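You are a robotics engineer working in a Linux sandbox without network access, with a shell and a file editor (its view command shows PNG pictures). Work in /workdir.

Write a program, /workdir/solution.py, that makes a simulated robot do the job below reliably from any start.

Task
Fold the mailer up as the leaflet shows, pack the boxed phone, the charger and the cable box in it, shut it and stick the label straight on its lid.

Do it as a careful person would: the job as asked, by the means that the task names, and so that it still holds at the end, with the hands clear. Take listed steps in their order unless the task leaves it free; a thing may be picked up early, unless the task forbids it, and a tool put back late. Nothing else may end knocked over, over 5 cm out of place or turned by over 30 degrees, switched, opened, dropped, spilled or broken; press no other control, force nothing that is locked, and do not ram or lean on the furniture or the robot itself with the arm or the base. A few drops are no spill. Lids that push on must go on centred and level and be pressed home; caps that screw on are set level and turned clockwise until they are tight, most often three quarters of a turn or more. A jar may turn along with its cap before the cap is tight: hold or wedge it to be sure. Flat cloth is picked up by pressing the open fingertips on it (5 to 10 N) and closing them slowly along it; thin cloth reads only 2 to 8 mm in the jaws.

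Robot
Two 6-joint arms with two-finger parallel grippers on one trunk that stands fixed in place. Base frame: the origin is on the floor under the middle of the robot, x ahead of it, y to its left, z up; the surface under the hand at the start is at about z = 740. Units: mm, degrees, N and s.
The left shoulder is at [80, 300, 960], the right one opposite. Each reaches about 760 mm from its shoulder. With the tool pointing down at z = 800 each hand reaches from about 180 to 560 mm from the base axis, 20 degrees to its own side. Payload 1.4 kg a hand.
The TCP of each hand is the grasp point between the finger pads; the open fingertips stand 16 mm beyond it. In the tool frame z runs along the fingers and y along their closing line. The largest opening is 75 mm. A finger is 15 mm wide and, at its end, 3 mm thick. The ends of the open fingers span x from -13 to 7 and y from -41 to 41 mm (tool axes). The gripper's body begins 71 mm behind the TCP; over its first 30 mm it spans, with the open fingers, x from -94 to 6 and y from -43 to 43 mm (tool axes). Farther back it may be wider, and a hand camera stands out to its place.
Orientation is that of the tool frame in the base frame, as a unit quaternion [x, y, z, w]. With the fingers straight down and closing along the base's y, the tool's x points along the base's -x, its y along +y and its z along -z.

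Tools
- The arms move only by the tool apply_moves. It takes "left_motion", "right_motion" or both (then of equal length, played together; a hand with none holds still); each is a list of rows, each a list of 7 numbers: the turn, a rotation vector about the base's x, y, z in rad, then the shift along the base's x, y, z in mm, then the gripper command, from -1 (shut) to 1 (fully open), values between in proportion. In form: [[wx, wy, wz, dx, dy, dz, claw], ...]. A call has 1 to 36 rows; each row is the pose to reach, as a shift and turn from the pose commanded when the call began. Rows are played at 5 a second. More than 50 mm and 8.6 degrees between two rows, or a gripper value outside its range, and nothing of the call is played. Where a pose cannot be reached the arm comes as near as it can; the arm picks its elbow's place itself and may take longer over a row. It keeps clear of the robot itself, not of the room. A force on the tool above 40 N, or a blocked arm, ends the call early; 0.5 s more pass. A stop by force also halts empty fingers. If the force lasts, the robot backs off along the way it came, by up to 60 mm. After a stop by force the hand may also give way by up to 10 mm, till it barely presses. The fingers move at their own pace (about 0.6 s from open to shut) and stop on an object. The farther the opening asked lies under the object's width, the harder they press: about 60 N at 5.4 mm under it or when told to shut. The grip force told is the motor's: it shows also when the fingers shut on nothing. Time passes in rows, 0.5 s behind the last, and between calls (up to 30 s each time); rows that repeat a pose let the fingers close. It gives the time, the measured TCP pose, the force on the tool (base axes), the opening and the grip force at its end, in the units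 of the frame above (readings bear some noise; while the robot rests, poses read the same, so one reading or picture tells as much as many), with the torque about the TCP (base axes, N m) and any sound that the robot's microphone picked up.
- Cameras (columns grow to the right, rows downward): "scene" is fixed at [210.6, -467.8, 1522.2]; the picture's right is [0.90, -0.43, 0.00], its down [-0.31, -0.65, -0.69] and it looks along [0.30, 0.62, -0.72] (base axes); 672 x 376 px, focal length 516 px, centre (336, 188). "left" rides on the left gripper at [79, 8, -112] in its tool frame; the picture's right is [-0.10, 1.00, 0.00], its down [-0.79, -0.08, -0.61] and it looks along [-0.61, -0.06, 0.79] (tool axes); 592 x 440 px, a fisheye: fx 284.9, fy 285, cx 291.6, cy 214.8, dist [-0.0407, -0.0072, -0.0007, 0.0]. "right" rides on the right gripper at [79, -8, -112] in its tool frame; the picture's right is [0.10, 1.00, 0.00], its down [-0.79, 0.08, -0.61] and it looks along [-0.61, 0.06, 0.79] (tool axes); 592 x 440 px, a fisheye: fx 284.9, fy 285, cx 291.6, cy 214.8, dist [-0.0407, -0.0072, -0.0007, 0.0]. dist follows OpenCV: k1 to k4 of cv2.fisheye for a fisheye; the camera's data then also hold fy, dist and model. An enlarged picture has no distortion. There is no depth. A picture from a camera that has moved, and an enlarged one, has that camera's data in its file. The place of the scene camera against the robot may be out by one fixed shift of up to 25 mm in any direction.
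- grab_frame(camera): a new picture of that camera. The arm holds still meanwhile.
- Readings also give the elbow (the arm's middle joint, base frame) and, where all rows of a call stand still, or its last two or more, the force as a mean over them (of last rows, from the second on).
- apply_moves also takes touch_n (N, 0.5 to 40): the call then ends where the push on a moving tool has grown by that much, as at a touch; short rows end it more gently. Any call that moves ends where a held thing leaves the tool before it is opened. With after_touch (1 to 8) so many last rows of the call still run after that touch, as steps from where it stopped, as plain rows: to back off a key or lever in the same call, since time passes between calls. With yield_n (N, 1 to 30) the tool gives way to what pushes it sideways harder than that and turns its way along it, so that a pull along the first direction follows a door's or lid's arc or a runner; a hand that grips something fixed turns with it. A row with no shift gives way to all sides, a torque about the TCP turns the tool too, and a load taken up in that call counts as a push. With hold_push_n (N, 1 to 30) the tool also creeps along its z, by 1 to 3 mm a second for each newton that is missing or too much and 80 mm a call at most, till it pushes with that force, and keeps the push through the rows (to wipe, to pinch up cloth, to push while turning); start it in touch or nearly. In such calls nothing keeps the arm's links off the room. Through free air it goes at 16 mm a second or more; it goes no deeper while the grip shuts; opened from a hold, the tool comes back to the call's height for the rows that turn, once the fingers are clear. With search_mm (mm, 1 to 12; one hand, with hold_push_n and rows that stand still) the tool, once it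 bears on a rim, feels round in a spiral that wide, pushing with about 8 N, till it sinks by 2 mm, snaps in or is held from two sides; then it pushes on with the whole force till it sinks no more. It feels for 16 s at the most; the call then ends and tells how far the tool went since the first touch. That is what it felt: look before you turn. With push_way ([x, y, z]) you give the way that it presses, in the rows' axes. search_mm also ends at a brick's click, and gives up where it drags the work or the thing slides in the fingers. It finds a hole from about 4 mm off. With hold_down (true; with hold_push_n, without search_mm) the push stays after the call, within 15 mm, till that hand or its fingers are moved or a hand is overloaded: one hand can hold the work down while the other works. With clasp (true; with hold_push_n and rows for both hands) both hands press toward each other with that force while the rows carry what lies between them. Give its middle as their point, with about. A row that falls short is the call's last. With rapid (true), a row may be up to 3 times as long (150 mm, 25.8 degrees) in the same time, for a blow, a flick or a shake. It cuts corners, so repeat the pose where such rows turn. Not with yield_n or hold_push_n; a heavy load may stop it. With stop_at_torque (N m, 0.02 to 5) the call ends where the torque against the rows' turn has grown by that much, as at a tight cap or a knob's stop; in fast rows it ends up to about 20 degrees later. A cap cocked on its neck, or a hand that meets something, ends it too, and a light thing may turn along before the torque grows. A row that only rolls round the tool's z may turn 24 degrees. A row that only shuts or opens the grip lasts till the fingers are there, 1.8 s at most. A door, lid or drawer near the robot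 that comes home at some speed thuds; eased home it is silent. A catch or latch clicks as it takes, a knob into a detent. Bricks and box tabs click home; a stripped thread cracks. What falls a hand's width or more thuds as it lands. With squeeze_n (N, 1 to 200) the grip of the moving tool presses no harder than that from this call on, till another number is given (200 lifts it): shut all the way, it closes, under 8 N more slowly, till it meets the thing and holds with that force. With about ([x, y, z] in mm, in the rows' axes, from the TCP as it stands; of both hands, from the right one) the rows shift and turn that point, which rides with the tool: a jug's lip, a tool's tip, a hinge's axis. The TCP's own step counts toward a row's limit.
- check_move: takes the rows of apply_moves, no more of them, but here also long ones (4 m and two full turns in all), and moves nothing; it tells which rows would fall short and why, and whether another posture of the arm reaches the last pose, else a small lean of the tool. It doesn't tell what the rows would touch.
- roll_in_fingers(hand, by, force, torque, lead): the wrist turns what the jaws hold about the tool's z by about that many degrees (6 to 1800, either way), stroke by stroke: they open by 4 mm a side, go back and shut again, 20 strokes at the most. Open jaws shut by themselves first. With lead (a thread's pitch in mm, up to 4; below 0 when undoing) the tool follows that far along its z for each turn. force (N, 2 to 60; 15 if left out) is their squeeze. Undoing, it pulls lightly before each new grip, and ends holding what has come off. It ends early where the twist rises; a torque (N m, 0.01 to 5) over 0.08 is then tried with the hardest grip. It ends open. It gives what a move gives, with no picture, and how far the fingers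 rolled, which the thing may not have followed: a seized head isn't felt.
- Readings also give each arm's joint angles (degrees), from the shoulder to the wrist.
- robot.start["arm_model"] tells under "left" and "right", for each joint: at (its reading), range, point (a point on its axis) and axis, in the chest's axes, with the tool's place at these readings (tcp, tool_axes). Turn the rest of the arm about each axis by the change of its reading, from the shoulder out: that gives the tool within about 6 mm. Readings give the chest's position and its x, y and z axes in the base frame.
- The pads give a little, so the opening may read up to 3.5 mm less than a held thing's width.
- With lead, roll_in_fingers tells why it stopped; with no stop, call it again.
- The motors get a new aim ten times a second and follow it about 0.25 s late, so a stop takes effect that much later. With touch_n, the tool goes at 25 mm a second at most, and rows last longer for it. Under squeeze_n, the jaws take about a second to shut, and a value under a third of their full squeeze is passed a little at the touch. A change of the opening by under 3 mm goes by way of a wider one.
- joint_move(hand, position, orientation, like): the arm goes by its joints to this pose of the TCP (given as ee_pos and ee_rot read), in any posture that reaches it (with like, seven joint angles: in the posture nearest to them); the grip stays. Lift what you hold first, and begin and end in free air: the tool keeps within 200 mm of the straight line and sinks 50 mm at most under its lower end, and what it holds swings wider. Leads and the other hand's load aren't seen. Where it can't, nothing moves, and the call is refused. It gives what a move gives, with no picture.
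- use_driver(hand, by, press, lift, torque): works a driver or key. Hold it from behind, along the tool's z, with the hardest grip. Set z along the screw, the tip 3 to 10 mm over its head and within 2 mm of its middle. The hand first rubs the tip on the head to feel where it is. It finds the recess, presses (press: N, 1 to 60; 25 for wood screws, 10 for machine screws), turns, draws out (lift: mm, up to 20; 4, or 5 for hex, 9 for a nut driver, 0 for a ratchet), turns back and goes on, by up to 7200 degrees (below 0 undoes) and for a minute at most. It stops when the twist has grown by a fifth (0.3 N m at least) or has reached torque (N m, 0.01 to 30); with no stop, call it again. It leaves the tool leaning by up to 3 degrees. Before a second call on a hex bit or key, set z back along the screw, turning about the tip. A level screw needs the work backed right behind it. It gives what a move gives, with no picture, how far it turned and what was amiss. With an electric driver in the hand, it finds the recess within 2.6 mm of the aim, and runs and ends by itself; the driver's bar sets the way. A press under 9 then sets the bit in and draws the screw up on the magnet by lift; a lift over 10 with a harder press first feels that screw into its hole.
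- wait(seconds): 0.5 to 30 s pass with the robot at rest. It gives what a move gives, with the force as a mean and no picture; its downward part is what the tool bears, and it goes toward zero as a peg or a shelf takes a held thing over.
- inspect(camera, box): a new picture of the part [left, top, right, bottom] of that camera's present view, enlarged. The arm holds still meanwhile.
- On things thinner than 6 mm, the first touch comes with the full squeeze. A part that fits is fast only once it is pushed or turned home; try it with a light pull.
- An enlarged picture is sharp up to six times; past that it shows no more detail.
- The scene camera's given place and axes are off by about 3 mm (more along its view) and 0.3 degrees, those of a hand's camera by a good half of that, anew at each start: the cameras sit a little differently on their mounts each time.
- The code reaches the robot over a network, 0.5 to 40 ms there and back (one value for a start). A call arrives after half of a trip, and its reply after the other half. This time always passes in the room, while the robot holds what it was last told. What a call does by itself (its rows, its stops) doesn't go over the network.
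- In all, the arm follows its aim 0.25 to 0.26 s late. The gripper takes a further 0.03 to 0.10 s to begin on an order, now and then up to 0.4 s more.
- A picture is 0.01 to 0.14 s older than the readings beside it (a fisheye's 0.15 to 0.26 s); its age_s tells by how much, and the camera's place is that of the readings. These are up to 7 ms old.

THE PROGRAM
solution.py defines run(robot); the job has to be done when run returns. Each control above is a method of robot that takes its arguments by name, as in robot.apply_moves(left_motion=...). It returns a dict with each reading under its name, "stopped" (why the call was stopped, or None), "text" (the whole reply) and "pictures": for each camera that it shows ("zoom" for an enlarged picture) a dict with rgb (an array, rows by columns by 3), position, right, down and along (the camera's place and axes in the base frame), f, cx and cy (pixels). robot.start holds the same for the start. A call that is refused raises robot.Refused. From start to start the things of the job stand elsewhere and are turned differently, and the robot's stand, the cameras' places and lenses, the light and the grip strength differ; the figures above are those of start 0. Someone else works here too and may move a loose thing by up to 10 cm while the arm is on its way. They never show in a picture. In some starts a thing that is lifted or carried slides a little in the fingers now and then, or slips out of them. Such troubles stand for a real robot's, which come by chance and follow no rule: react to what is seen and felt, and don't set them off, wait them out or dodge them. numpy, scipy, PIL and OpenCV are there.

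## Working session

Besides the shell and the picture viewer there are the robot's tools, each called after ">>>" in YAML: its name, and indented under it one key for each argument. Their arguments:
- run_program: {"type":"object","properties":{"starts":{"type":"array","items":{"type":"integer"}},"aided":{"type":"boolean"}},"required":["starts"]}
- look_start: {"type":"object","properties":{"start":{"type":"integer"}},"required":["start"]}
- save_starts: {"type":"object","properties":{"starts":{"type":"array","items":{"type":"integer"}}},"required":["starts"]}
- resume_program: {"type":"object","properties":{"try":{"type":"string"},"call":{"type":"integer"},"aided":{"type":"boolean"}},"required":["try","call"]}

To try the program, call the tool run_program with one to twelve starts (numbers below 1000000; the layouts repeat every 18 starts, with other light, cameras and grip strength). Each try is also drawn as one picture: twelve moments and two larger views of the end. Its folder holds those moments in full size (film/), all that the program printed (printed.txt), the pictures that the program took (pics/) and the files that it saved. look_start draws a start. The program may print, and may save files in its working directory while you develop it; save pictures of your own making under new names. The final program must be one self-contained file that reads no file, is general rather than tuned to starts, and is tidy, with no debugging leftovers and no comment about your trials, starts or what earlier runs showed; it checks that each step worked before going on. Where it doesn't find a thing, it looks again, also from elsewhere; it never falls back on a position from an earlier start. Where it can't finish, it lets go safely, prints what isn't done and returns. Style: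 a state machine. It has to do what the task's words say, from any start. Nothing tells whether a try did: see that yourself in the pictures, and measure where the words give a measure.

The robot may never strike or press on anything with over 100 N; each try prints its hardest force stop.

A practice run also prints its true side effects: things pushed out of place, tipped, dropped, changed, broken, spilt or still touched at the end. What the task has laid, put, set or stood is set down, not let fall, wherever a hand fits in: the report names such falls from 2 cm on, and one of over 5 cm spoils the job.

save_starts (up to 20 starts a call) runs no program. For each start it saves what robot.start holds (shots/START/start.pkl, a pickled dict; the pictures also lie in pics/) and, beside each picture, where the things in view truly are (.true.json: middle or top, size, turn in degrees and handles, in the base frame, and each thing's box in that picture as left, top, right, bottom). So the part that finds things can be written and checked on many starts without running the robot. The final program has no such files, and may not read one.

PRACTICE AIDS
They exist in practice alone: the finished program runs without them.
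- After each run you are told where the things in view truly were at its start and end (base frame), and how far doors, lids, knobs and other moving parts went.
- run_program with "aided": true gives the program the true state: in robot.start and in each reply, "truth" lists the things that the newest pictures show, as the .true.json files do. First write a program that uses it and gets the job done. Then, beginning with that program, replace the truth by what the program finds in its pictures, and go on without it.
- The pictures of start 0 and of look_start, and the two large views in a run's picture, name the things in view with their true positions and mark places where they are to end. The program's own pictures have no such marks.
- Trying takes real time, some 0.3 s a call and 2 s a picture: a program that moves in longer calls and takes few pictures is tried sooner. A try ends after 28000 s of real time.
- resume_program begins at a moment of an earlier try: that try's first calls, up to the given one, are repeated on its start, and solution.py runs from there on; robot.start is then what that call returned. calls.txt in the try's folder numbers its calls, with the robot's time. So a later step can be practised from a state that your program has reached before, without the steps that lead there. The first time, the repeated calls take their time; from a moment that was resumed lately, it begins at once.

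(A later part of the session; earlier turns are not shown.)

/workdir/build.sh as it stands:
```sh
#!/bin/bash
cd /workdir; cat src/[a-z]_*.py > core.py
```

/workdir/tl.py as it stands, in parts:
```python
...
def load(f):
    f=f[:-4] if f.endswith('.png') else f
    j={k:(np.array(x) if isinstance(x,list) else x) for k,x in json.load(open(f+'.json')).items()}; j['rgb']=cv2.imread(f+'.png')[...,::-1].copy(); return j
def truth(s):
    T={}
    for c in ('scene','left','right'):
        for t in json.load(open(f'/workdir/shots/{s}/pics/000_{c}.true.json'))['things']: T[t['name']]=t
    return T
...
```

```bash
cd /workdir && cat src/d_world.py src/g_fold.py dbg.py
```

```text
# ---------------------------------------------------------------- what the pictures tell

class View:
    """A picture with the maps that edges are looked for in."""

    def __init__(self, camera, pic, hands, q=None, way=None):
        self.camera, self.raw, self.q, self.way = camera, pic, q, way
        self.hands = hands
        self.rest = np.zeros(6)
        self.colour = cv2.GaussianBlur(pic["rgb"].astype(np.float32), (0, 0), 0.7)
        r, g, b = self.colour.transpose(2, 0, 1)
        total = r + g + b + 25
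        hue = (g - b) / np.maximum(r - b, 4)
        card = (np.clip(((r - b) / total - 0.03) / 0.05, 0, 1) * np.clip((hue - 0.4) / 0.08, 0, 1)
                * np.clip((0.95 - hue) / 0.1, 0, 1) * np.clip((total - 110) / 40, 0, 1))
        warmth = (r - b) / 110 / np.sqrt(np.maximum(cv2.blur(total, (9, 9)), 100) / 400)
        self.maps = np.dstack([np.sqrt(total / 400), warmth, card, self.unmasked()]).astype(np.float32)

    def unmasked(self):
        pic = self.raw
        mask = np.zeros(pic["rgb"].shape[:2], np.uint8)
        for T, opening in self.hands:
            for hull in gripper_hulls(opening):
                P = apply(T, hull)
                P = np.concatenate([p + (P - p) * f for p in P for f in (0.25, 0.5, 1)])
                P = P[(P - pic["position"]) @ pic["along"] > 5]
                if len(P) > 3:
                    cv2.fillConvexPoly(mask, cv2.convexHull(np.clip(project(P, pic), -3000, 3000).astype(np.int32)), 1)
        free = 1 - cv2.dilate(mask, np.ones((7, 7), np.uint8))
        free[:2] = free[-2:] = free[:, :2] = free[:, -2:] = 0
        if "dist" in pic:
            y, x = np.mgrid[:free.shape[0], :free.shape[1]]
            free[np.hypot(x - pic["cx"], y - pic["cy"]) > 0.98 * pic["f"]] = 0
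        return free

    def sample(self, px):
        grid = px.astype(np.float32).reshape(-1, px.shape[-2], 2)
        return cv2.remap(self.maps, grid[..., 0], grid[..., 1], cv2.INTER_LINEAR).reshape(*px.shape[:-1], 4)

    def edge_strength(self, pic, Q, X, kind, reach):
        """Across each edge point: offsets in pixels, the strength of an edge there, usable or not, pixels per mm."""
        p = project(Q, pic)
        n = 2 * (project(Q + 0.5 * X, pic) - p)
        scale = np.linalg.norm(n, axis=1) + 1e-9
        t = np.arange(-reach - 4, reach + 4.01, 0.5)
        m = self.sample(p[:, None] + (n / scale[:, None])[:, None] * t[None, :, None])
        count = len(t) - 16

        def at(d, channel):
            return m[:, 8 + d:8 + d + count, channel]
        light, warm, beyond = at(-2, 0) - at(2, 0), at(-2, 1) - at(2, 1), at(8, 2)
        free = np.minimum(np.minimum(at(-6, 3), at(6, 3)), at(0, 3)) > 0.99
        outline = (np.maximum(warm, 0) + 0.5 * np.maximum(light, 0) + 0.3 * np.maximum(-light, 0) * (1 - beyond)) * (1 - 0.6 * beyond)
        strength = np.where(kind[:, None] == AGAINST_ROOM, outline, 1.5 * np.hypot(light, 0.5 * warm))
        return t[8:8 + count], strength * (0.1 + 0.9 * at(-6, 2)) * free, free[:, count // 2], scale


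class World:
    """Kalman filter over the arms' joint offsets, the cameras' mounts, the mailer's place and its hinge angles."""

    OFFSET = {"left": slice(0, 6), "right": slice(12, 18)}
    MOUNT = {"left": slice(6, 12), "right": slice(18, 24), "scene": slice(24, 30)}
    MAILER = slice(30, 34)                                  # yaw, x, y, height of the table
    HINGE = {name: 34 + k for k, name in enumerate(HINGES)}
    SIZE = 34 + len(HINGES)
    HAND_SCATTER = vec(0.22, 0.22, 0.22, 0.8, 0.8, 0.8)     # of a hand about its calibrated pose

    def __init__(self, arms):
        self.arms = arms
        self.x = np.zeros(self.SIZE)
        self.x[33] = 740.0
        arm = [0.8, 0.8, 1.2, 2.5, 2.5, 2.5, 0.2, 0.2, 0.2, 0.8, 0.8, 0.8]
        self.P = np.diag(vec(*arm, *arm, 0.3, 0.3, 0.3, 14, 14, 14, 5, 20, 20, 1, *[0.05] * len(HINGES)) ** 2)

    @property
    def table(self):
        return self.x[33]

    @property
    def mailer(self):
        return pose(self.x[31:34] + HALF_CARD * UP, yaw_turn(self.x[30]))

    @property
    def angles(self):
        return {name: self.x[k] for name, k in self.HINGE.items()}

    def frames(self, **changed):
        return panel_frames(self.mailer, {**self.angles, **changed})

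    def doubt(self, name):
        return np.sqrt(self.P[self.HINGE[name], self.HINGE[name]])

    def reset(self, k, value, sigma):
        self.x[k] = value
        self.P[k, :] = self.P[:, k] = 0
        self.P[k, k] = sigma ** 2

    def expect(self, name, angle, sigma):
        self.reset(self.HINGE[name], angle, sigma)

    def loosen(self, turn_sigma, shift_sigma):
        """The mailer may have moved by about this much."""
        self.P[[30, 31, 32], [30, 31, 32]] += vec(turn_sigma, shift_sigma, shift_sigma) ** 2

    def true_joints(self, hand, q, way):
        return q + self.x[self.OFFSET[hand]] - LASH * way

    def tool(self, hand):
        arm = self.arms[hand]
        return self.correction(hand, arm.q, arm.way) @ arm.reading

    def correction(self, hand, q, way):
        arm = self.arms[hand]
        return arm.forward(self.true_joints(hand, q, way)) @ inverse(arm.forward(q))

    def placed(self, view):
        """The picture with its camera's best known place, the point it turns about, and how the state moves it."""
        J = np.zeros((6, self.SIZE))
        mount = self.MOUNT[view.camera]
        if view.camera == "scene":
            J[:, mount] = np.eye(6)
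            return moved(view.raw, twist(self.x[mount], view.raw["position"])), view.raw["position"], J
        arm, q = self.arms[view.camera], self.true_joints(view.camera, view.q, view.way)
        T = arm.forward(q)
        R, centre = T[:3, :3], T[:3, 3]
        pic = moved(view.raw, T @ inverse(arm.forward(view.q)))
        J[:, self.OFFSET[view.camera]] = arm.jacobian(q, centre)
        J[:3, mount.start:mount.start + 3] = J[3:, mount.start + 3:mount.stop] = R
        J[3:, mount.start:mount.start + 3] = np.radians(cross(R.T, centre - pic["position"])).T
        return moved(pic, twist(J[:, mount] @ self.x[mount] + view.rest, centre)), centre, J

    def pic(self, view):
        return self.placed(view)[0]

    def support(self, views, frames, panels=None, reach=1.5):
        """How well the pictures show the edges of these panels: above 0 for each point with an edge, below without."""
        total = 0.0
        for view in views:
            pic = self.pic(view)
            _, Q, X, kind = visible_edges(frames, pic["position"], panels)
            if len(Q):
                _, strength, free, _ = view.edge_strength(pic, Q, X, kind, reach)
                full = np.where(kind == AGAINST_ROOM, 0.3, 0.15)
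                total += ((np.minimum(strength.max(1) / full, 1) - 0.35) * np.where(kind == AGAINST_ROOM, 1, 0.6) * free).sum()
        return total

    def scan(self, views, name, low, high, step=3.0, panels=None):
        """Set a hinge to the angle within low..high that the pictures support best."""
        tried = np.arange(low, high + 0.1, step)
        panels = PANELS[name]["carries"] if panels is None else panels
        scores = [self.support(views, self.frames(**{name: a}), panels, 2.0) for a in tried]
        best = int(np.argmax(scores))
        if scores[best] > 1.5:
            self.expect(name, tried[best], 2 * step)
        return scores[best]

    def aim(self, view, span):
        """Turn a picture's camera by up to span degrees so that the mailer's outline comes to lie on the card's."""
        pic, centre, _ = self.placed(view)
        _, Q, X, kind = visible_edges(self.frames(), pic["position"])
        Q, X = Q[kind == AGAINST_ROOM][::2], X[kind == AGAINST_ROOM][::2]
        if len(Q) < 10:
            return
        for step, extent in ((1.0, span), (0.4, 1.0)):
            pic = self.pic(view)
            grid = np.arange(-extent, extent + 0.01, step)
            tried = np.array([pic["right"] * a + pic["down"] * b + pic["along"] * c
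                              for a in grid for b in grid for c in (-extent / 2, 0, extent / 2)])
            width = np.linalg.norm(Q - pic["position"], axis=1)[:, None] * np.radians(step) * 1.2
            turns = Rotation.from_rotvec(-np.radians(tried)).as_matrix()
            P = np.einsum("kij,nj->kni", turns, np.concatenate([Q - X * width, Q + X * width]) - centre) + centre
            m = view.sample(project(P.reshape(-1, 3), pic).reshape(len(tried), -1, 2))
            within, beyond = m[:, :len(Q)], m[:, len(Q):]
            score = ((within[..., 2] - beyond[..., 2]) * within[..., 3] * beyond[..., 3]).sum(1)
            view.rest[:3] += tried[np.argmax(score - 0.02 * len(Q) * (np.linalg.norm(tried, axis=1) / span) ** 2)]

    def edge_equations(self, views, reach):
        """For each usable edge point: how the unknowns move it, its offset from the edge found, its weight, its panel."""
        frames, parts = self.frames(), []
        for i, view in enumerate(views):
            pic, centre, by_state = self.placed(view)
            panel, Q, X, kind = visible_edges(frames, pic["position"])
            if not len(Q):
                continue
            t, strength, free, scale = view.edge_strength(pic, Q, X, kind, reach)
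            peak = np.zeros(strength.shape, bool)
            peak[:, 1:-1] = (strength[:, 1:-1] >= strength[:, :-2]) & (strength[:, 1:-1] > strength[:, 2:])
            score = np.minimum(strength, 0.5) * peak * np.exp(-0.72 * (t / reach) ** 2)
            rows, j = np.arange(len(Q)), np.clip(score.argmax(1), 1, len(t) - 2)
            before, at, after = strength[rows, j - 1], strength[rows, j], strength[rows, j + 1]
            offset = t[j] + 0.25 * np.clip((before - after) / np.minimum(before - 2 * at + after, -1e-6), -1, 1)
            weight = np.clip((score[rows, j] > 0) * (at - 0.03) / 0.15, 0, 1) * np.where(kind == AGAINST_ROOM, 1, 0.35)
            G = X * scale[:, None]
            by_camera = -np.hstack([np.radians(cross(Q - centre, G)), G])
            J = np.zeros((len(Q), self.SIZE + 6 * len(views)))
            J[:, :self.SIZE] = by_camera @ by_state
            J[:, self.SIZE + 6 * i:self.SIZE + 6 * i + 6] = by_camera
            J[:, self.MAILER] = np.column_stack([np.radians(cross(Q - frames["base"][:3, 3], G)[:, 2]), G])
            for name, k in self.HINGE.items():
                carried, F = np.isin(panel, PANELS[name]["carries"]), frames[name]
                swing = cross(F[:3, :3] @ PANELS[name]["axis"], Q[carried] - apply(F, PANELS[name]["hinge"]))
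                J[carried, k] = np.radians((swing * G[carried]).sum(1))
            parts.append((J[free], offset[free], weight[free], panel[free]))
        return [np.concatenate(part) for part in zip(*parts)]

    def fit(self, views, reaches=(8, 5, 3, 2, 2), scatter=1.0):
        """Update the state from the mailer's edges in the views. Returns the edge points found and looked for, by panel."""
        sigma = np.concatenate([self.HAND_SCATTER * (scatter if v.camera != "scene" else 1e-3) for v in views])
        size = self.SIZE + len(sigma)
        prior = np.zeros((size, size))
        prior[:self.SIZE, :self.SIZE] = np.linalg.inv(self.P)
        prior[self.SIZE:, self.SIZE:] = np.diag(sigma ** -2.0)
        mean = np.concatenate([self.x, np.zeros(len(sigma))])
        found = sought = np.zeros(len(NAMES), int)
        A = prior
        for reach in reaches:
            equations = self.edge_equations(views, reach)
            if not equations:
                break
            J, offset, weight, panel = equations
            x = np.concatenate([self.x] + [v.rest for v in views])
            step = np.zeros(size)
            for width in (0.7 * reach, 0.4 * reach, 0.3 * reach, max(0.6, 0.2 * reach)):
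                W = weight / (1 + ((offset - J @ step) / width) ** 2) / (1.2 + 0.3 * width) ** 2
                A = J.T @ (J * W[:, None]) + prior
                step = np.linalg.solve(A, J.T @ (W * offset) - prior @ (x - mean))
            x += step
            self.x = x[:self.SIZE]
            for view, rest in zip(views, x[self.SIZE:].reshape(-1, 6)):
                view.rest = rest
            good = (weight > 0.05) & (np.abs(offset - J @ step) < 1.3)
            found, sought = np.bincount(panel[good], minlength=len(NAMES)), np.bincount(panel, minlength=len(NAMES))
        self.P = np.linalg.inv(A)[:self.SIZE, :self.SIZE]
        self.P = (self.P + self.P.T) / 2
        return found, sought


# ---------------------------------------------------------------- folding

def leaning(first, a, second, b):
    """Direction from fingertips to wrist, a and b degrees off the upright toward two level directions."""
    return unit(UP + first * np.tan(np.radians(a)) + second * np.tan(np.radians(b)))


def slanted(azimuth, tilt):
    return polar(azimuth) * np.sin(np.radians(tilt)) + UP * np.cos(np.radians(tilt))


def on_toe(p, R):
    """Tool pose that puts the lower corner of the shut fingers' end at p."""
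    toe = vec(1 - 5.5 * np.clip(R[2, 0] / 0.15, -1, 1), 0, 16)
    return tip_at(p + UP * 1.7 * abs(R[2, 1]), R, toe)


def backed_off(stop, by, grip=None):
    """The stop moved by a vector, or by so many millimetres back along the fingers."""
    shift = by if np.ndim(by) else -by * stop.T[:3, 2]
    return Stop(pose(stop.T[:3, 3] + shift, stop.T[:3, :3]), stop.grip if grip is None else grip, shape=stop.shape, touch=stop.touch)


class Way:
    """A rated way for one hand. build() gives its stops for the mailer's newest known place."""

    def __init__(self, hand, build, posture, cost):
        self.hand, self.build, self.posture, self.cost = hand, build, posture, cost


class Folder:
    """The handgrips that fold the mailer: one hand holds it down, the other works a panel."""

    HOLD_FORCE = 13.0

    def __init__(self, rig):
        self.rig, self.world = rig, rig.world
        self.holding = None

    def ways(self, build, bounds, hands=HANDS, count=120, keep=8):
        """The best ways, for either hand and either roll, that build(flip, *x) -> (cost, stops) gives within bounds."""
        found, clouds = [], {}
        for hand, flip in itertools.product(hands, (1, -1)):
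            def cost(x, hand=hand, flip=flip):
                own, stops = build(flip, *x)
                rated, posture = self.rig.rate(hand, stops, clouds)
                return own + rated, Way(hand, lambda: build(flip, *x)[1], posture, own + rated)
            found += [way for cost, way in search(cost, bounds, self.rig.rng, count, keep) if cost < PROHIBITIVE]
        return sorted(found, key=lambda way: way.cost)

    def hold_ways(self, shapes, u_range, v_range, hands=HANDS):
        """Ways to press shut fingers on the base, clear of the mailer in all these shapes."""
        def build(flip, u, v, a, b, roll):
            M = self.world.mailer
            R = axes(-leaning(M[:3, 0], a, M[:3, 1], b), flip * polar(roll))
            T = on_toe(apply(M, (u, v, HALF_CARD)), R)
            down = [Stop(T, press=-self.HOLD_FORCE * UP, shape=shape, touch=("base",)) for shape in shapes]
            return (a * a + b * b) / 900, [backed_off(Stop(T, touch=("base",)), 14 * UP)] + down
        return self.ways(build, [u_range, v_range, (-40, 40), (-40, 40), (-90, 90)], hands, 100, 25)

    def pair(self, works, holds):
        """The best working way and holding way that keep clear of each other."""
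        best = PROHIBITIVE, None, None
        for work in works:
            for hold in holds:
                if hold.hand != work.hand and work.cost + hold.cost < best[0]:
                    held = Posture(self.rig.arms[hold.hand], hold.posture.q[-1], hold.posture.opening[-1])
                    cost = work.cost + hold.cost + shortfall(work.posture.from_arm(held), 6, 30)
                    if cost < best[0]:
                        best = cost, work, hold
        return best

    def lift_ways(self, name, edge, outward, root, angle):
        """Ways to raise a flat panel by pushing on its cut edge, which runs from edge[0] to edge[1], and lifting.
        The panel turns by angle about the hinge root."""
        def build(flip, f, a, b):
            M = self.world.mailer
            at, out = vec(*edge[0], 0) * (1 - f) + vec(*edge[1], 0) * f, M[:3, :3] @ vec(*outward, 0)
            R = axes(-leaning(out, a, cross(UP, out), b), flip * out)
            touch = tuple(NAMES[k] for k in PANELS[root]["carries"])
            foot = apply(M, at - HALF_CARD * UP) + 2 * out
            stops = [Stop(on_toe(foot + 4 * out + 18 * UP, R), touch=touch), Stop(on_toe(foot + 3 * out + 5 * UP, R), touch=touch)]
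            for part in (0, 0.5, 1):
                shape = {root: angle * part}
                p = apply(self.world.frames(**shape)[name], at) + 2 * out - HALF_CARD * UP
                stops.append(Stop(on_toe(p, R), shape=shape, touch=touch))
            return ((a - 5) / 12) ** 2 + (b / 25) ** 2, stops + [backed_off(stops[-1], 20 * out)]
        return self.ways(build, [(0, 1), (-12, 20), (-40, 40)], count=50)

    def lift(self, way, outward, push=5.0):
        rig, hand = self.rig, way.hand
        _, near, foot, half, top, away = way.build()
        out = self.world.mailer[:3, :3] @ vec(*outward, 0)
        rig.go(hand, [near], 60)
        rig.settle(hand, 1.5, 3)
        rig.go(hand, [backed_off(foot, out - 2 * UP), backed_off(foot, -5 * out - 2 * UP)], 30)
        rig.go(hand, [Stop(backed_off(foot, -UP).T, press=-push * out)], 30)
        rig.go(hand, [Stop(stop.T, press=-push * out) for stop in (half, top)] + [top], 35)
        rig.go(hand, [away], 60)

    def touching(self, F, name, p, R):
        """Tool pose with the fingertip behind the point p of a panel, backed off until the gripper just touches it."""
        T = tip_at(apply(F, p - HALF_CARD * UP), R)
        P = (apply(F, CARD_POINTS[name]) - T[:3, 3]) @ R
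        shifts = np.arange(1.5, 60, 1.5)
        P = P[np.linalg.norm(P - TIP, axis=1) < 100]
        clear = gripper_distance(P + shifts[:, None, None] * (F[:3, 2] @ R), 0).min(1) > HALF_CARD
        shift = shifts[len(clear) - int(np.argmin(clear[::-1])) if not clear.all() and clear[-1] else 0 if clear[-1] else -1]
        return pose(T[:3, 3] - shift * F[:3, 2], R), shift

    def push_ways(self, name, spots, last, hands=HANDS):
        """Ways to fold a panel to the angle last with the side of the shut fingers, at a point between two spots."""
        first = self.world.angles[name]
        angles = np.linspace(first, last, int((last - first) / 25) + 2)

        def build(flip, f, azimuth, tilt, azimuth2, tilt2, roll, roll2):
            yaw = self.world.x[30]
            p = vec(*spots[0], 0) * (1 - f) + vec(*spots[1], 0) * f
            stops, cost = [], (abs(wrap(azimuth2 - azimuth)) * min(tilt, tilt2) / 60 + abs(tilt2 - tilt) + abs(roll2) / 2) / 100
            for angle, part in zip(angles, np.linspace(0, 1, len(angles))):
                F = self.world.frames(**{name: angle})[name]
                back = slanted(yaw + azimuth, tilt) * (1 - part) + slanted(yaw + azimuth2, tilt2) * part
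                R = axes(-back, flip * polar(yaw + roll + roll2 * part))
                T, shift = self.touching(F, name, p, R)
                stops.append(Stop(T, shape={name: angle}, touch=(name,)))
                cost += (shift / 15) ** 2 * (0.2 + part) + shortfall(apply(T, TIP)[2] - self.world.table, 4, 8)
            out = self.world.frames()[name][:3, :3] @ PANELS[name]["out"]
            ready = backed_off(stops[0], 30 * out)
            ready.touch = ()
            return cost, [ready] + stops
        return self.ways(build, [(0, 1), (-180, 180), (0, 65), (-180, 180), (0, 65), (-90, 90), (-100, 100)], hands)
from core import *
import pickle, json, os
np.set_printoptions(precision=1,suppress=True,linewidth=170)
TN={'front wall':'front','back wall':'back','lid':'lid','tuck flap':'flap'}
for n,e in (('right','R'),('left','L')):
    TN.update({f'{n} front ear':'front ear'+e,f'{n} back ear':'back ear'+e,f'{n} lid wing':'wing'+e,f'{n} outer wall':'outer'+e,f'{n} wall top':'top'+e,f'{n} inner wall':'inner'+e})
def draw(pic,frames,scale=1):
    im=cv2.resize(pic['rgb'][...,::-1],None,fx=scale,fy=scale,interpolation=cv2.INTER_CUBIC)
    _,Q,X,kind=visible_edges(frames,pic['position'])
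    for p,k in zip(project(Q,pic),kind):
        if np.abs(p).max()<2000: cv2.circle(im,(int((p[0]+.5)*scale*4-2),int((p[1]+.5)*scale*4-2)),3,[(0,0,255),(0,255,0),(255,0,0)][k],-1,cv2.LINE_AA,2)
    return im
class Spy:
    """wraps robot: keeps the newest truth, counts calls"""
    def __init__(s,robot,n=0): s.r=robot; s.start=robot.start; s.Refused=robot.Refused; s.truth={}; s.fresh={}; s.n=n; s.note(robot.start); s.last=robot.start
    def note(s,r):
        t=r.get('truth')
        if t is None: return
        if isinstance(t,dict): t=t['things']
        s.fresh={x['name']:x for x in t}; s.truth.update(s.fresh)
    def __getattr__(s,k):
        f=getattr(s.r,k)
        def g(**kw):
            r=f(**kw); s.n+=1; s.note(r)
            if 'clock' in r: s.last=r
            if r.get('stopped'): print('STOPPED',s.n,r['stopped'])
            ex=[l for l in r['text'].splitlines() if not l.startswith(('left','right','chest','clock','taken','stops so far','stopped in')) and 'times; it has' not in l]
            if ex: print('TEXT',s.n,ex)
            return r
        return g
    def angles(s,fresh=True): return {TN[n[7:]]:round(t['now']) for n,t in (s.fresh if fresh else s.truth).items() if n[7:] in TN}
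    def mailer(s):
        m=s.truth['mailer']; return m['centre'],m['yaw'],m['tilt']
def tip(rig,h): return apply(inverse(rig.world.mailer),apply(rig.world.tool(h),TIP))
def save_state(rig,name):
    r=rig.robot; rig.robot=None; pickle.dump((rig,r.n,r.truth),open(name,'wb')); rig.robot=r; print('saved',name,'call',r.n)
def load_state(robot,name):
    rig,n,t=pickle.load(open(name,'rb')); rig.robot=Spy(robot,n); rig.robot.truth={**t,**rig.robot.truth}; return rig
def lean(az,tilt,roll=0): return yaw_turn(az)@turn([0,-tilt,0])@yaw_turn(roll)@DOWN
def snap(rig,tag,cams=('scene',),zoom=None):
    r=rig.robot; A={}
    for c in cams:
        if c=='scene':
            sc=rig.scene; c0=project(apply(rig.world.mailer,[0,30,50] if zoom is None else zoom[:3]),sc)[0]; k=sc['f']/np.linalg.norm(sc['position']-rig.world.mailer[:3,3])*(250 if zoom is None else zoom[3])
            c0=np.clip(c0,[k,k*.56],[672-k,376-k*.56])
            p=r.inspect(camera='scene',box=[int(x) for x in (c0[0]-k,c0[1]-k*.56,c0[0]+k,c0[1]+k*.56)])['pictures']['zoom']
        else: p=r.grab_frame(camera=c)['pictures'][c]
        A.update(r.angles())
    print(tag,r.n,{k:v for k,v in A.items() if v},r.mailer(),'L',tip(rig,'left'),rig.arms['left'].force,'R',tip(rig,'right'),rig.arms['right'].force)
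```

```bash
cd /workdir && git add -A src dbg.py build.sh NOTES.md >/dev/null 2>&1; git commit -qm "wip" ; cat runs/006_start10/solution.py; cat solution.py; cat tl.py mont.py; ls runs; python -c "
import json
t=json.load(open('shots/10/pics/000_scene.true.json')) if __import__('os').path.exists('shots/10/pics/000_scene.true.json') else None
print(__import__('os').listdir('shots/10'),__import__('os').listdir('shots/10/pics'))
for x in (t if isinstance(t,list) else t['things']): print({k:v for k,v in x.items()})
" | cut -c1-260
```

```text
import sys; sys.path.insert(0,'/workdir')
from dbg import *
def lean(az,tilt,roll): return yaw_turn(az)@turn([0,-tilt,0])@yaw_turn(roll)@DOWN
def run(robot):
    robot=Spy(robot); rig=Rig(robot); w=rig.world
    m=robot.truth['mailer']; w.x[30:33]=[m['yaw'],*m['centre'][:2]]
    vs=[rig.view(c,robot.start['pictures'][c]) for c in ('left','right','scene')]
    for v in vs: w.aim(v,8 if v.camera!='scene' else 2)
    v=vs[2]; w.x[27:30]=cross(np.radians(v.rest[:3]),w.mailer[:3,3]-v.raw['position']); v.rest[:]=0
    f,s=w.fit(vs,(12,8,5,3,2,2)); print(f.sum(),s.sum(),w.x[:34])
    for tilt,roll,p in ((25,50,(380,120,850)),(20,-40,(340,110,840)),(30,0,(400,90,830))):
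        rig.move(**{h:[Stop(pose(vec(*p)*[1,SIDE[h],1],lean(-35*SIDE[h],tilt,roll*SIDE[h])),0)] for h in HANDS})
        for h in HANDS: print(h,'miss',w.tool(h)[:3,3]-rig.goal[h].T[:3,3],rig.arms[h].q)
        vs=[rig.view(c) for c in HANDS]
        for v in vs: w.aim(v,3)
        f,s=w.fit(vs); print(f.sum(),s.sum(),w.x[:34],[v.rest for v in vs])
    save_state(rig,'s0.pkl')
    M=w.mailer
    # stiffness: left presses on base
    R=lean(-45,20,0)
    rig.move(right=[Stop(tip_at(apply(M,[220,-40,100]),lean(20,15,0)))],left=[Stop(tip_at(apply(M,[-10,0,30]),R))])
    for z,F in ((10,0),(5,0),(1.5,0),(1.5,3),(1.5,6),(1.5,10),(1.5,15),(1.5,6),(1.5,0)):
        rig.move(speed=50,hold=3,left=[Stop(tip_at(apply(M,[-10,0,z]),R),0,(0,0,-F))])
        a=rig.arms['left']; print(z,F,tip(rig,'left'),a.force,a.command-a.q)
        if F in (0,10):
            v=rig.view('left'); x,P=w.x.copy(),w.P.copy(); f,s=w.fit([v],scatter=4); print('   ',f.sum(),s.sum(),v.rest); w.x,w.P=x,P
import sys; sys.path.insert(0,'/workdir')
from dbg import *
def run(robot):
    rig=Rig(robot)
    def chk(h,Ts):
        a=rig.arms[h]; S=a.forward(a.command)
        rows=[[float(x) for x in (*np.radians(turn_of(T[:3,:3]@S[:3,:3].T)),*(T[:3,3]-S[:3,3]),-1)] for T in Ts]
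        print([round(float(a.margin(a.solve(T)))) for T in Ts]); print(robot.check_move(**{h+'_motion':rows})['text'][:600])
    rig.move(left=[Stop(pose(vec(350,250,900),DOWN),0)],right=[Stop(pose(vec(350,-250,900),DOWN),0)])
    chk('right',[pose(vec(x,-50,760),DOWN) for x in range(300,100,-10)])
    chk('right',[pose(vec(x,-50,760),yaw_turn(90)@DOWN) for x in range(300,100,-10)])
    chk('right',[pose(vec(x,-50,760),lean(20,35,90)) for x in range(380,180,-10)])
    rig.move(left=[Stop(pose(vec(380,50,830),DOWN),0)])
    chk('right',[pose(vec(380,y,830),DOWN) for y in range(-150,50,10)])
    robot.inspect(camera='scene',box=[0,100,400,376])
import json,cv2,numpy as np,pickle
def load(f):
    f=f[:-4] if f.endswith('.png') else f
    j={k:(np.array(x) if isinstance(x,list) else x) for k,x in json.load(open(f+'.json')).items()}; j['rgb']=cv2.imread(f+'.png')[...,::-1].copy(); return j
def truth(s):
    T={}
    for c in ('scene','left','right'):
        for t in json.load(open(f'/workdir/shots/{s}/pics/000_{c}.true.json'))['things']: T[t['name']]=t
    return T
def start(s): return pickle.load(open(f'/workdir/shots/{s}/start.pkl','rb'))
import sys,cv2,numpy as np,glob
def mont(fs,cols,scale=1.0,out='/workdir/v/a.png'):
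    ims=[cv2.imread(f) if isinstance(f,str) else f for f in fs]
    h=max(i.shape[0] for i in ims);w=max(i.shape[1] for i in ims)
    o=np.zeros((h*((len(ims)+cols-1)//cols),w*cols,3),np.uint8)
    for k,i in enumerate(ims):
        y,x=k//cols*h,k%cols*w; o[y:y+i.shape[0],x:x+i.shape[1]]=i
        if isinstance(fs[k],str): cv2.putText(o,fs[k].split('/')[-1][:-4],(x+3,y+16),0,.55,(0,255,255),1)
    if scale!=1:o=cv2.resize(o,None,fx=scale,fy=scale,interpolation=cv2.INTER_AREA)
    cv2.imwrite(out,o)
if __name__=='__main__':
    mont(sys.argv[3:],int(sys.argv[1]),float(sys.argv[2]))
002_start0
003_start0
004_start0
005_start10
005_start15
005_start7
006_start10
007_start10
008_start10
009_start10
009_start15
009_start7
010_start10
011_start10
012_start10
013_start10
014_start10
015_start13
['start.pkl', 'pics'] ['000_scene.png', '000_left.json', '000_left.png', '000_scene.json', '000_scene.true.json', '000_right.true.json', '000_right.png', '000_left.true.json', '000_right.json']
{'name': 'mailer', 'centre': [359.0, -2.0, 741.0], 'size': [192.0, 115.0, 3.0], 'yaw': -91.0, 'tilt': 0, 'foot_top_z': [740.0, 743.0], 'box': [295, 199, 359, 255]}
{'name': 'boxed phone', 'centre': [293.0, 288.0, 750.0], 'size': [56.0, 130.0, 20.0], 'yaw': -84.0, 'tilt': 0, 'foot_top_z': [740.0, 760.0], 'box': [255, 154, 300, 179]}
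{'name': 'mailer inside', 'top': [363.0, -2.0, 743.0], 'size': [148.0, 88.0], 'yaw': -91.0}
{'name': 'charger', 'centre': [450.0, 286.0, 753.0], 'size': [40.0, 48.0, 26.0], 'yaw': 91.0, 'tilt': 0, 'foot_top_z': [740.0, 766.0]}
{'name': 'cable box', 'centre': [505.0, 185.0, 749.0], 'size': [34.0, 80.0, 18.0], 'yaw': 11.0, 'tilt': 0, 'foot_top_z': [740.0, 758.0], 'box': [350, 170, 367, 184]}
{'name': 'label', 'centre': [465.0, -295.0, 815.0], 'size': [60.0, 84.0, 0.0], 'yaw': -103.0, 'tilt': 0, 'foot_top_z': [814.0, 816.0], 'box': [392, 264, 438, 287]}
{'name': 'mailer right outer wall', 'centre': [357.0, -128.0, 741.0], 'moves': 'turns', 'axis': [-1.0, 0.02, 0.0], 'pivot': [358.0, -98.0, 741.0], 'now': -0.0, 'shut_open': [90.0, 0.0], 'box': [314, 245, 368, 272]}
{'name': 'mailer left inner wall', 'centre': [363.0, 190.0, 741.0], 'handles': [[363.0, 211.0, 741.0]], 'moves': 'turns', 'axis': [1.0, -0.02, 0.0], 'pivot': [362.0, 161.0, 741.0], 'now': 0.0, 'shut_open': [90.0, 0.0], 'box': [288, 174, 323, 192]}
{'name': 'mailer right front ear', 'centre': [272.0, -118.0, 741.0], 'handles': [[275.0, -138.0, 741.0]], 'moves': 'turns', 'axis': [-1.0, 0.02, 0.0], 'pivot': [270.0, -93.0, 741.0], 'now': -0.0, 'shut_open': [90.0, 0.0], 'box': [290, 254, 317, 273]}
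{'name': 'mailer right wall top', 'centre': [357.0, -160.0, 741.0], 'moves': 'turns', 'axis': [-1.0, 0.02, 0.0], 'pivot': [357.0, -157.0, 741.0], 'now': 0.0, 'shut_open': [90.0, 0.0], 'box': [321, 262, 367, 273]}
{'name': 'mailer left wall top', 'centre': [362.0, 157.0, 741.0], 'moves': 'turns', 'axis': [1.0, -0.02, 0.0], 'pivot': [362.0, 154.0, 741.0], 'now': 0.0, 'shut_open': [90.0, 0.0], 'box': [291, 186, 323, 193]}
{'name': 'mailer front wall', 'centre': [273.0, 0.0, 741.0], 'moves': 'turns', 'axis': [0.02, 1.0, 0.0], 'pivot': [302.0, -1.0, 741.0], 'now': 0.0, 'shut_open': [90.0, 0.0], 'box': [274, 207, 313, 259]}
{'name': 'mailer right inner wall', 'centre': [356.0, -193.0, 741.0], 'handles': [[356.0, -214.0, 741.0]], 'moves': 'turns', 'axis': [-1.0, 0.02, 0.0], 'pivot': [357.0, -164.0, 741.0], 'now': 0.0, 'shut_open': [90.0, 0.0], 'box': [322, 264, 374, 292]}
{'name': 'mailer left outer wall', 'centre': [362.0, 124.0, 741.0], 'moves': 'turns', 'axis': [1.0, -0.02, 0.0], 'pivot': [361.0, 95.0, 741.0], 'now': -0.0, 'shut_open': [90.0, 0.0], 'box': [290, 188, 337, 206]}
{'name': 'mailer left front ear', 'centre': [276.0, 118.0, 741.0], 'handles': [[280.0, 138.0, 741.0]], 'moves': 'turns', 'axis': [1.0, -0.02, 0.0], 'pivot': [273.0, 93.0, 741.0], 'now': -0.0, 'shut_open': [90.0, 0.0], 'box': [273, 196, 294, 211]}
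{'name': 'mailer right back ear', 'centre': [443.0, -121.0, 741.0], 'handles': [[439.0, -141.0, 741.0]], 'moves': 'turns', 'axis': [-1.0, 0.02, 0.0], 'pivot': [446.0, -96.0, 741.0], 'now': 0.0, 'shut_open': [90.0, 0.0], 'box': [360, 239, 384, 259]}bash: git: command not found
```

View /workdir/v/lay0.png

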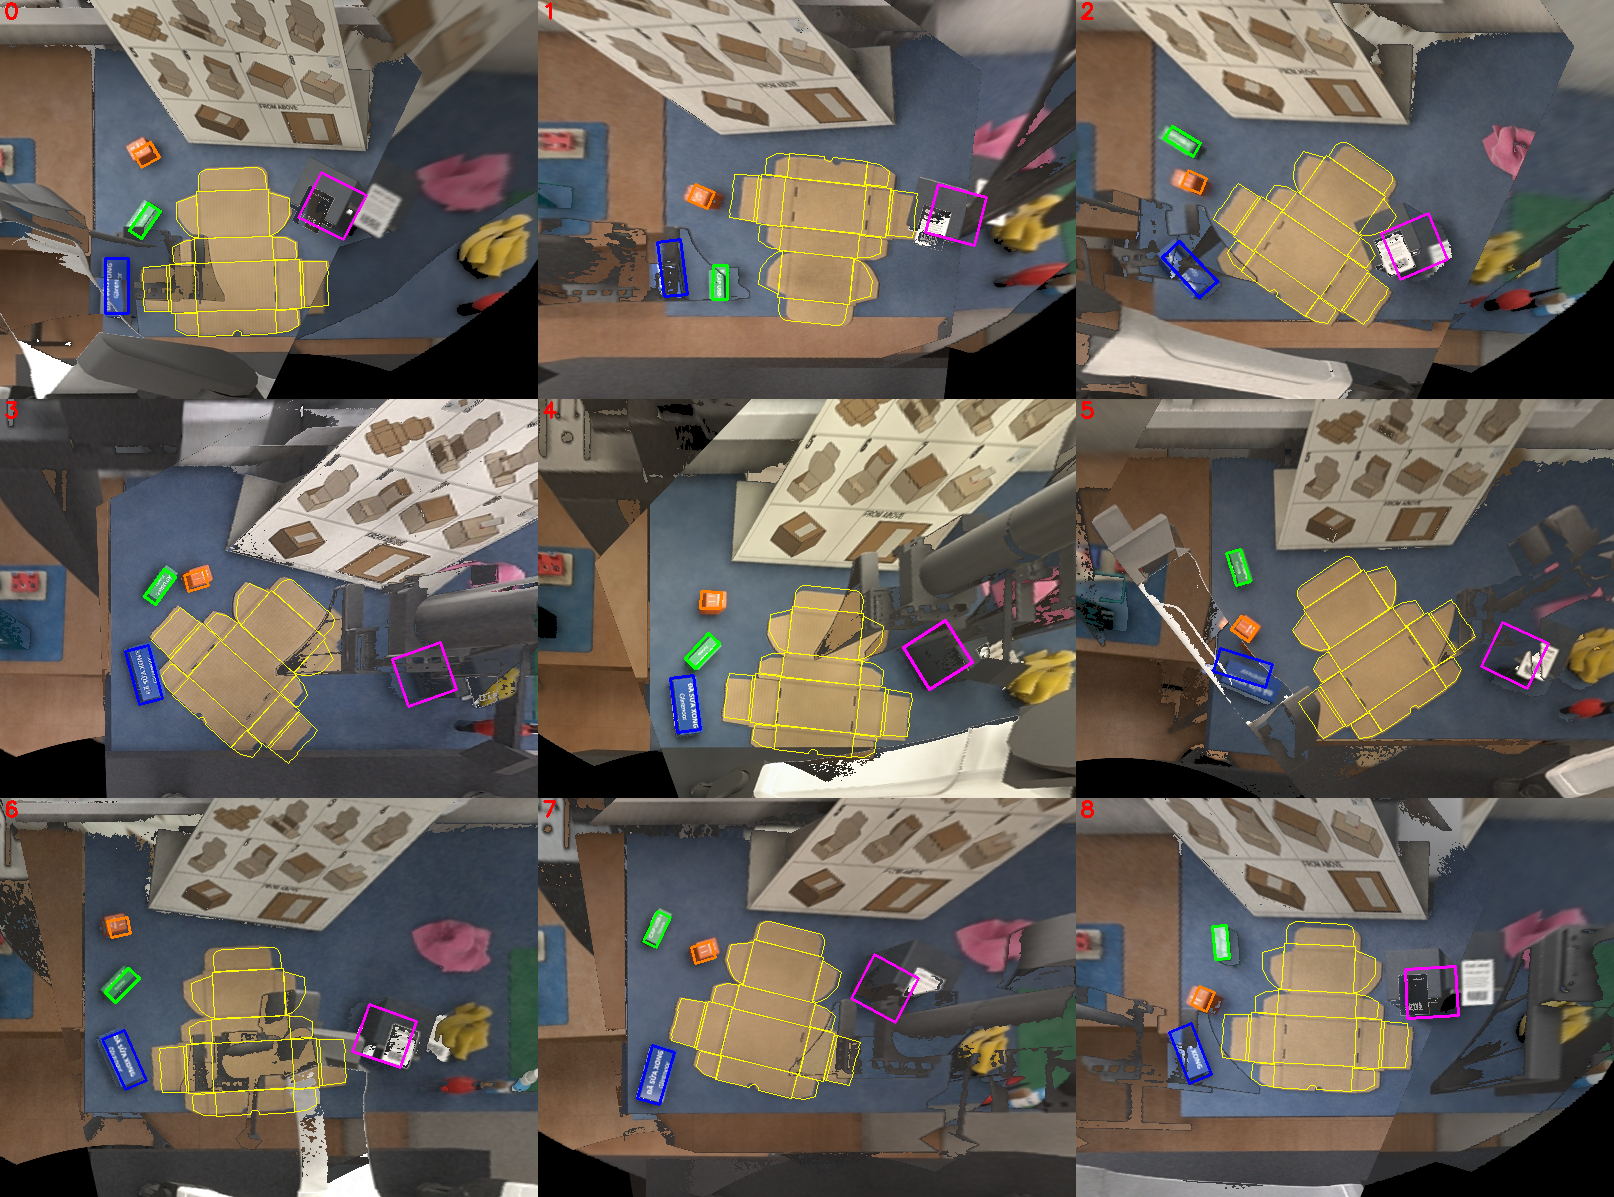

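View /workdir/v/lay1.png

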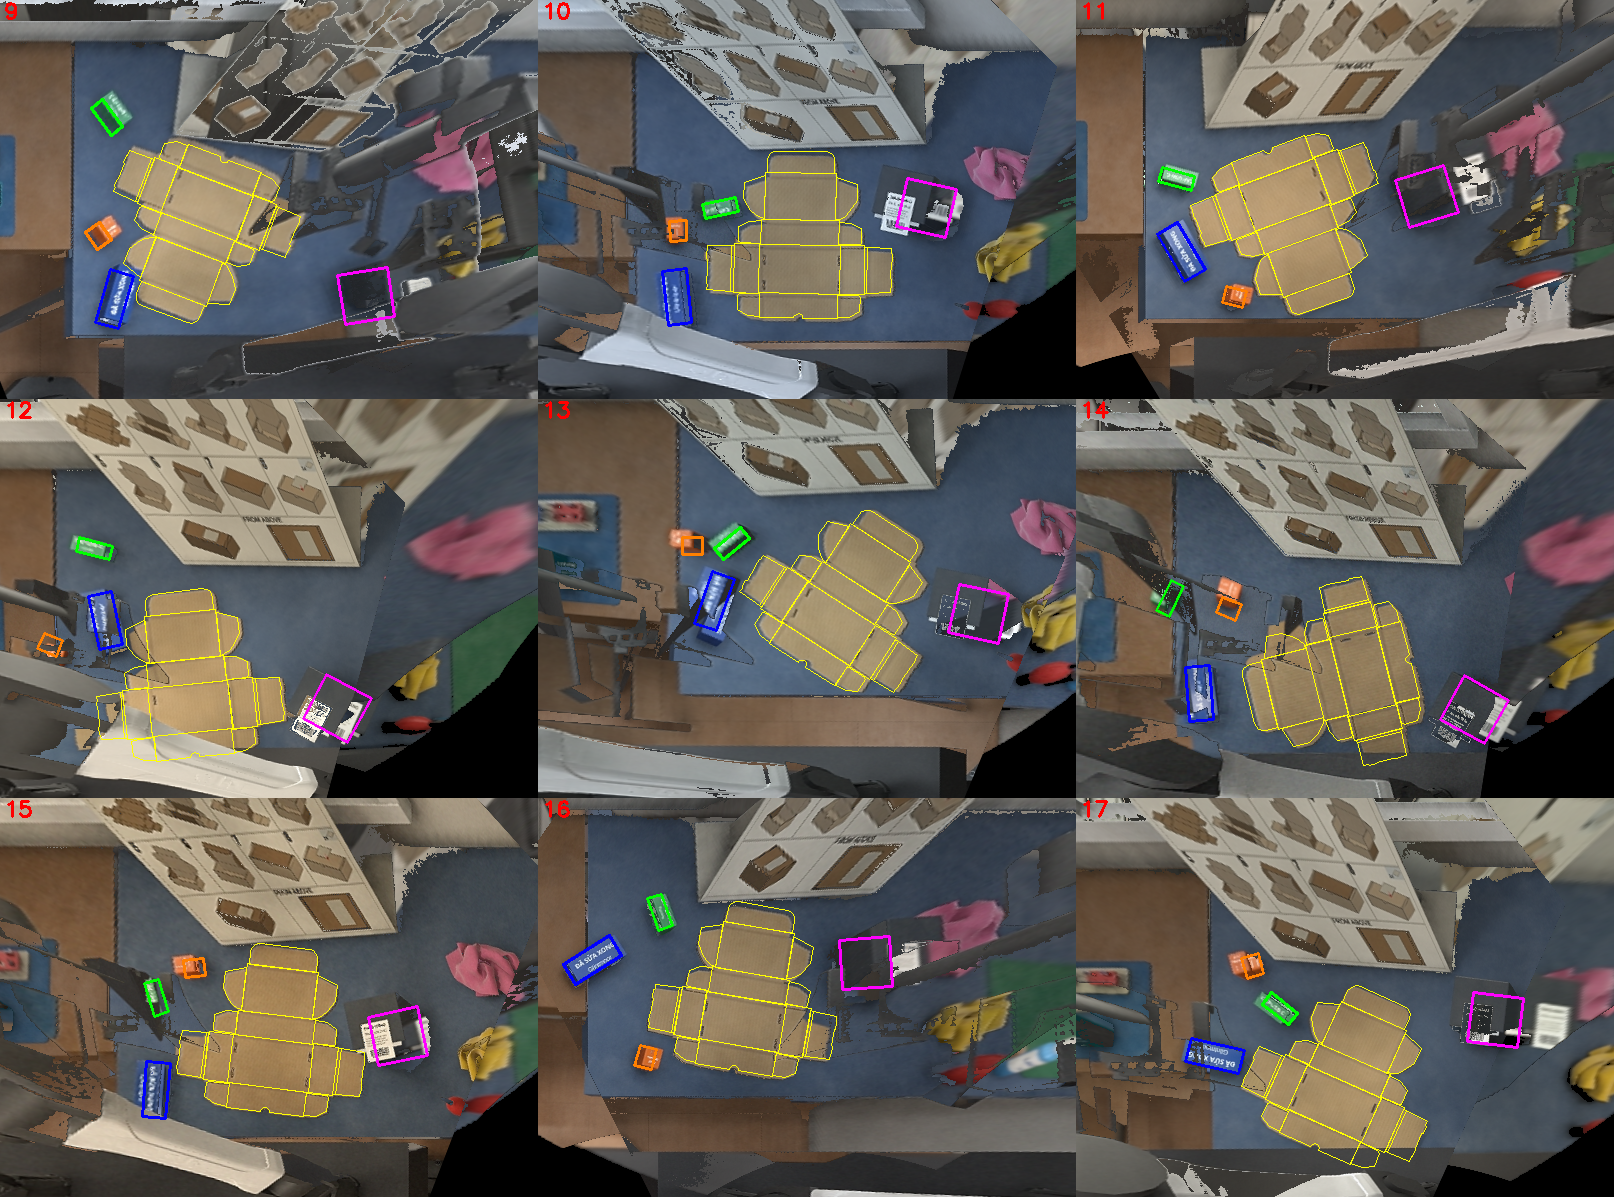

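```bash
cd /workdir && python -c "
from tl import *
import collections
c=collections.Counter()
for s in range(18):
    T=truth(s); c.update(T.keys())
print(c)
for s in (0,10):
  for n,t in truth(s).items():
    if 'mailer' not in n or 'handles' in t: print(s,{k:v for k,v in t.items() if k not in('box','moves','shut_open')})
"; cat runs/014_start10/solution.py; tail -30 runs/014_start10/printed.txt | cut -c1-250; ls runs/014_start10 runs/014_start10/pics | head -40
```

```text
Counter({'mailer': 18, 'boxed phone': 18, 'mailer inside': 18, 'charger': 18, 'cable box': 18, 'label': 18, 'mailer left inner wall': 14, 'mailer right outer wall': 14, 'mailer left wall top': 14, 'mailer right wall top': 14, 'mailer left outer wall': 14, 'mailer right front ear': 13, 'mailer right back ear': 13, 'mailer right inner wall': 12, 'mailer front wall': 11, 'mailer left front ear': 11, 'mailer left back ear': 10, 'mailer back wall': 10, 'mailer right lid wing': 7, 'mailer lid': 7, 'mailer tuck flap': 5, 'mailer left lid wing': 4, 'label feeder': 3, 'air blower': 1, 'dust brush': 1, 'spray bottle': 1, 'yellow cloth': 1})
0 {'name': 'boxed phone', 'centre': [319.0, 342.0, 750.0], 'size': [56.0, 130.0, 20.0], 'yaw': -90.0, 'tilt': 0, 'foot_top_z': [740.0, 760.0]}
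0 {'name': 'charger', 'centre': [631.0, 272.0, 753.0], 'size': [40.0, 48.0, 26.0], 'yaw': 29.0, 'tilt': 0, 'foot_top_z': [740.0, 766.0]}
0 {'name': 'cable box', 'centre': [474.0, 275.0, 749.0], 'size': [34.0, 80.0, 18.0], 'yaw': -125.0, 'tilt': 0, 'foot_top_z': [740.0, 758.0]}
0 {'name': 'label', 'centre': [472.0, -153.0, 815.0], 'size': [60.0, 84.0, 0.0], 'yaw': -117.0, 'tilt': 0, 'foot_top_z': [814.0, 816.0]}
0 {'name': 'mailer right front ear', 'centre': [236.0, -61.0, 741.0], 'handles': [[241.0, -81.0, 741.0]], 'axis': [-1.0, -0.03, 0.0], 'pivot': [233.0, -36.0, 741.0], 'now': -0.0}
0 {'name': 'mailer left inner wall', 'centre': [313.0, 250.0, 741.0], 'handles': [[312.0, 272.0, 741.0]], 'axis': [1.0, 0.03, 0.0], 'pivot': [313.0, 221.0, 741.0], 'now': 0.0}
0 {'name': 'mailer left back ear', 'centre': [400.0, 180.0, 741.0], 'handles': [[396.0, 200.0, 741.0]], 'axis': [1.0, 0.03, 0.0], 'pivot': [403.0, 155.0, 741.0], 'now': 0.0}
0 {'name': 'mailer right inner wall', 'centre': [324.0, -132.0, 741.0], 'handles': [[324.0, -153.0, 741.0]], 'axis': [-1.0, -0.03, 0.0], 'pivot': [323.0, -103.0, 741.0], 'now': 0.0}
0 {'name': 'mailer right back ear', 'centre': [407.0, -56.0, 741.0], 'handles': [[404.0, -77.0, 741.0]], 'axis': [-1.0, -0.03, 0.0], 'pivot': [409.0, -31.0, 741.0], 'now': 0.0}
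10 {'name': 'boxed phone', 'centre': [293.0, 288.0, 750.0], 'size': [56.0, 130.0, 20.0], 'yaw': -84.0, 'tilt': 0, 'foot_top_z': [740.0, 760.0]}
10 {'name': 'charger', 'centre': [450.0, 286.0, 753.0], 'size': [40.0, 48.0, 26.0], 'yaw': 91.0, 'tilt': 0, 'foot_top_z': [740.0, 766.0]}
10 {'name': 'cable box', 'centre': [505.0, 185.0, 749.0], 'size': [34.0, 80.0, 18.0], 'yaw': 11.0, 'tilt': 0, 'foot_top_z': [740.0, 758.0]}
10 {'name': 'label', 'centre': [465.0, -295.0, 815.0], 'size': [60.0, 84.0, 0.0], 'yaw': -103.0, 'tilt': 0, 'foot_top_z': [814.0, 816.0]}
10 {'name': 'mailer left inner wall', 'centre': [363.0, 190.0, 741.0], 'handles': [[363.0, 211.0, 741.0]], 'axis': [1.0, -0.02, 0.0], 'pivot': [362.0, 161.0, 741.0], 'now': 0.0}
10 {'name': 'mailer right front ear', 'centre': [272.0, -118.0, 741.0], 'handles': [[275.0, -138.0, 741.0]], 'axis': [-1.0, 0.02, 0.0], 'pivot': [270.0, -93.0, 741.0], 'now': -0.0}
10 {'name': 'mailer right inner wall', 'centre': [356.0, -193.0, 741.0], 'handles': [[356.0, -214.0, 741.0]], 'axis': [-1.0, 0.02, 0.0], 'pivot': [357.0, -164.0, 741.0], 'now': 0.0}
10 {'name': 'mailer left front ear', 'centre': [276.0, 118.0, 741.0], 'handles': [[280.0, 138.0, 741.0]], 'axis': [1.0, -0.02, 0.0], 'pivot': [273.0, 93.0, 741.0], 'now': -0.0}
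10 {'name': 'mailer right back ear', 'centre': [443.0, -121.0, 741.0], 'handles': [[439.0, -141.0, 741.0]], 'axis': [-1.0, 0.02, 0.0], 'pivot': [446.0, -96.0, 741.0], 'now': 0.0}
import sys; sys.path.insert(0,'/workdir')
from dbg import *
def run(robot):
    rig=load_state(robot,'/workdir/runs/006_start10/s0.pkl'); w=rig.world; robot=rig.robot
    M=w.mailer; P=lambda *p: apply(M,p)
    RL=lean(-60,25,0); RR=DOWN
    rig.move(right=[Stop(tip_at(P(152,-80,20),RR))],left=[Stop(tip_at(P(-30,-30,15),RL))])
    rig.settle('left'),rig.settle('right')
    w.fit([rig.view(c) for c in HANDS]); M=w.mailer
    rig.move(speed=50,left=[Stop(tip_at(P(-30,-30,1.5),RL)),Stop(tip_at(P(-30,-30,1.5),RL),0,(0,0,-15))])
    def ang(): return robot.fresh['mailer right front ear']['now'],robot.fresh['mailer front wall']['now']
    S=lambda u,z,f=0: Stop(tip_at(P(u,-80,z),RR),0,M[:3,:3]@vec(-f,0,0))
    rig.move(speed=100,right=[S(150,4)]); rig.settle('right')
    rig.move(speed=30,right=[S(149,-3),S(143,-3)]); print(tip(rig,'right'))
    rig.move(speed=30,right=[S(147,-2,5)]); print(tip(rig,'right'))
    for zs in ((2,4,6,8),(11,14,18),(22,26,30)):
        rig.move(speed=30,right=[S(94+np.sqrt(53**2-z*z),z,5) for z in zs]); print(ang(),tip(rig,'right'),rig.arms['right'].force)
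    rig.move(speed=30,right=[S(128,34,0)]); print(ang(),tip(rig,'right'))
    rig.move(speed=60,right=[S(150,40),S(160,20)]); print('rest',ang())
    if ang()[0]<8: return
    RR=turn([45,0,0])@DOWN
    def arc(a,r): return S(93+r*np.cos(np.radians(a)),r*np.sin(np.radians(a)))
    rig.move(speed=60,right=[S(160,5),S(135,3)])
    for top,hold in ((60,0),(90,0),(90,10),(90,0),(120,0),(140,0),(160,0),(175,0)):
        way=[]
        for a in list(range(15,top,15))+[top]:
            RR=turn([45 if a<100 else 45-(a-100)*.5,0,0])@DOWN; way.append(arc(a,38))
        rig.move(speed=100,right=way); a=ang()
        if hold: robot.wait(seconds=hold)
        if top>150: robot.grab_frame(camera='right')
        rig.move(speed=100,right=way[::-1][1:]); b=ang(); robot.wait(seconds=3); print(top,hold,a,'rest',b,ang(),robot.mailer())
    robot.wait(seconds=30); print(ang())
[147.  -80.9  -1.4]
[146.1 -82.2  -0.8]
(10.4, 0.1) [144.1 -80.6   8.4] [-0.6 -3.4 -4.2]
(23.3, 0.0) [141.8 -79.7  20.1] [ 0.8 -6.1 -3.5]
(41.6, 0.0) [133.4 -79.2  33.6] [ 0.2 -6.4 -1.3]
(44.3, 0.0) [132.7 -80.7  35.4]
rest (18.5, 0.0)
60 0 (58.2, 0.0) rest (32.5, 0.1) (32.5, 0.1) ([360.0, -2.0, 741.0], -91.0, 0)
90 0 (90.6, 0.1) rest (44.0, 0.1) (44.0, 0.1) ([360.0, -2.0, 741.0], -91.0, 0)
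90 10 (91.5, 0.1) rest (53.6, 0.1) (53.6, 0.1) ([360.0, -2.0, 741.0], -91.0, 0)
90 0 (92.9, 0.3) rest (53.6, 0.3) (53.6, 0.3) ([360.0, -2.0, 741.0], -91.0, 0)
120 0 (121.7, 0.3) rest (61.3, 0.1) (61.3, 0.1) ([360.0, -2.0, 741.0], -91.0, 0)
140 0 (140.7, 0.2) rest (72.1, 0.0) (72.1, 0.0) ([360.0, -2.0, 741.0], -91.0, 0)
160 0 (160.2, 0.3) rest (83.6, 0.0) (83.6, 0.0) ([360.0, -2.0, 741.0], -91.0, 0)
TEXT 53 ['the right forearm leant on something, up to 9 N']
TEXT 55 ['the right forearm leant on something, up to 4 N']
175 0 (171.5, 0.1) rest (92.4, 0.0) (92.4, 0.0) ([360.0, -2.0, 741.0], -91.0, 0)
(92.3, 0.0)
runs/014_start10:
calls.txt
film
film.png
pics
printed.txt
solution.py

runs/014_start10/pics:
012_right.json
012_right.png
019_left.json
019_left.png
020_right.json
020_right.png
065_right.json
065_right.png
071_right.json
071_right.png
```

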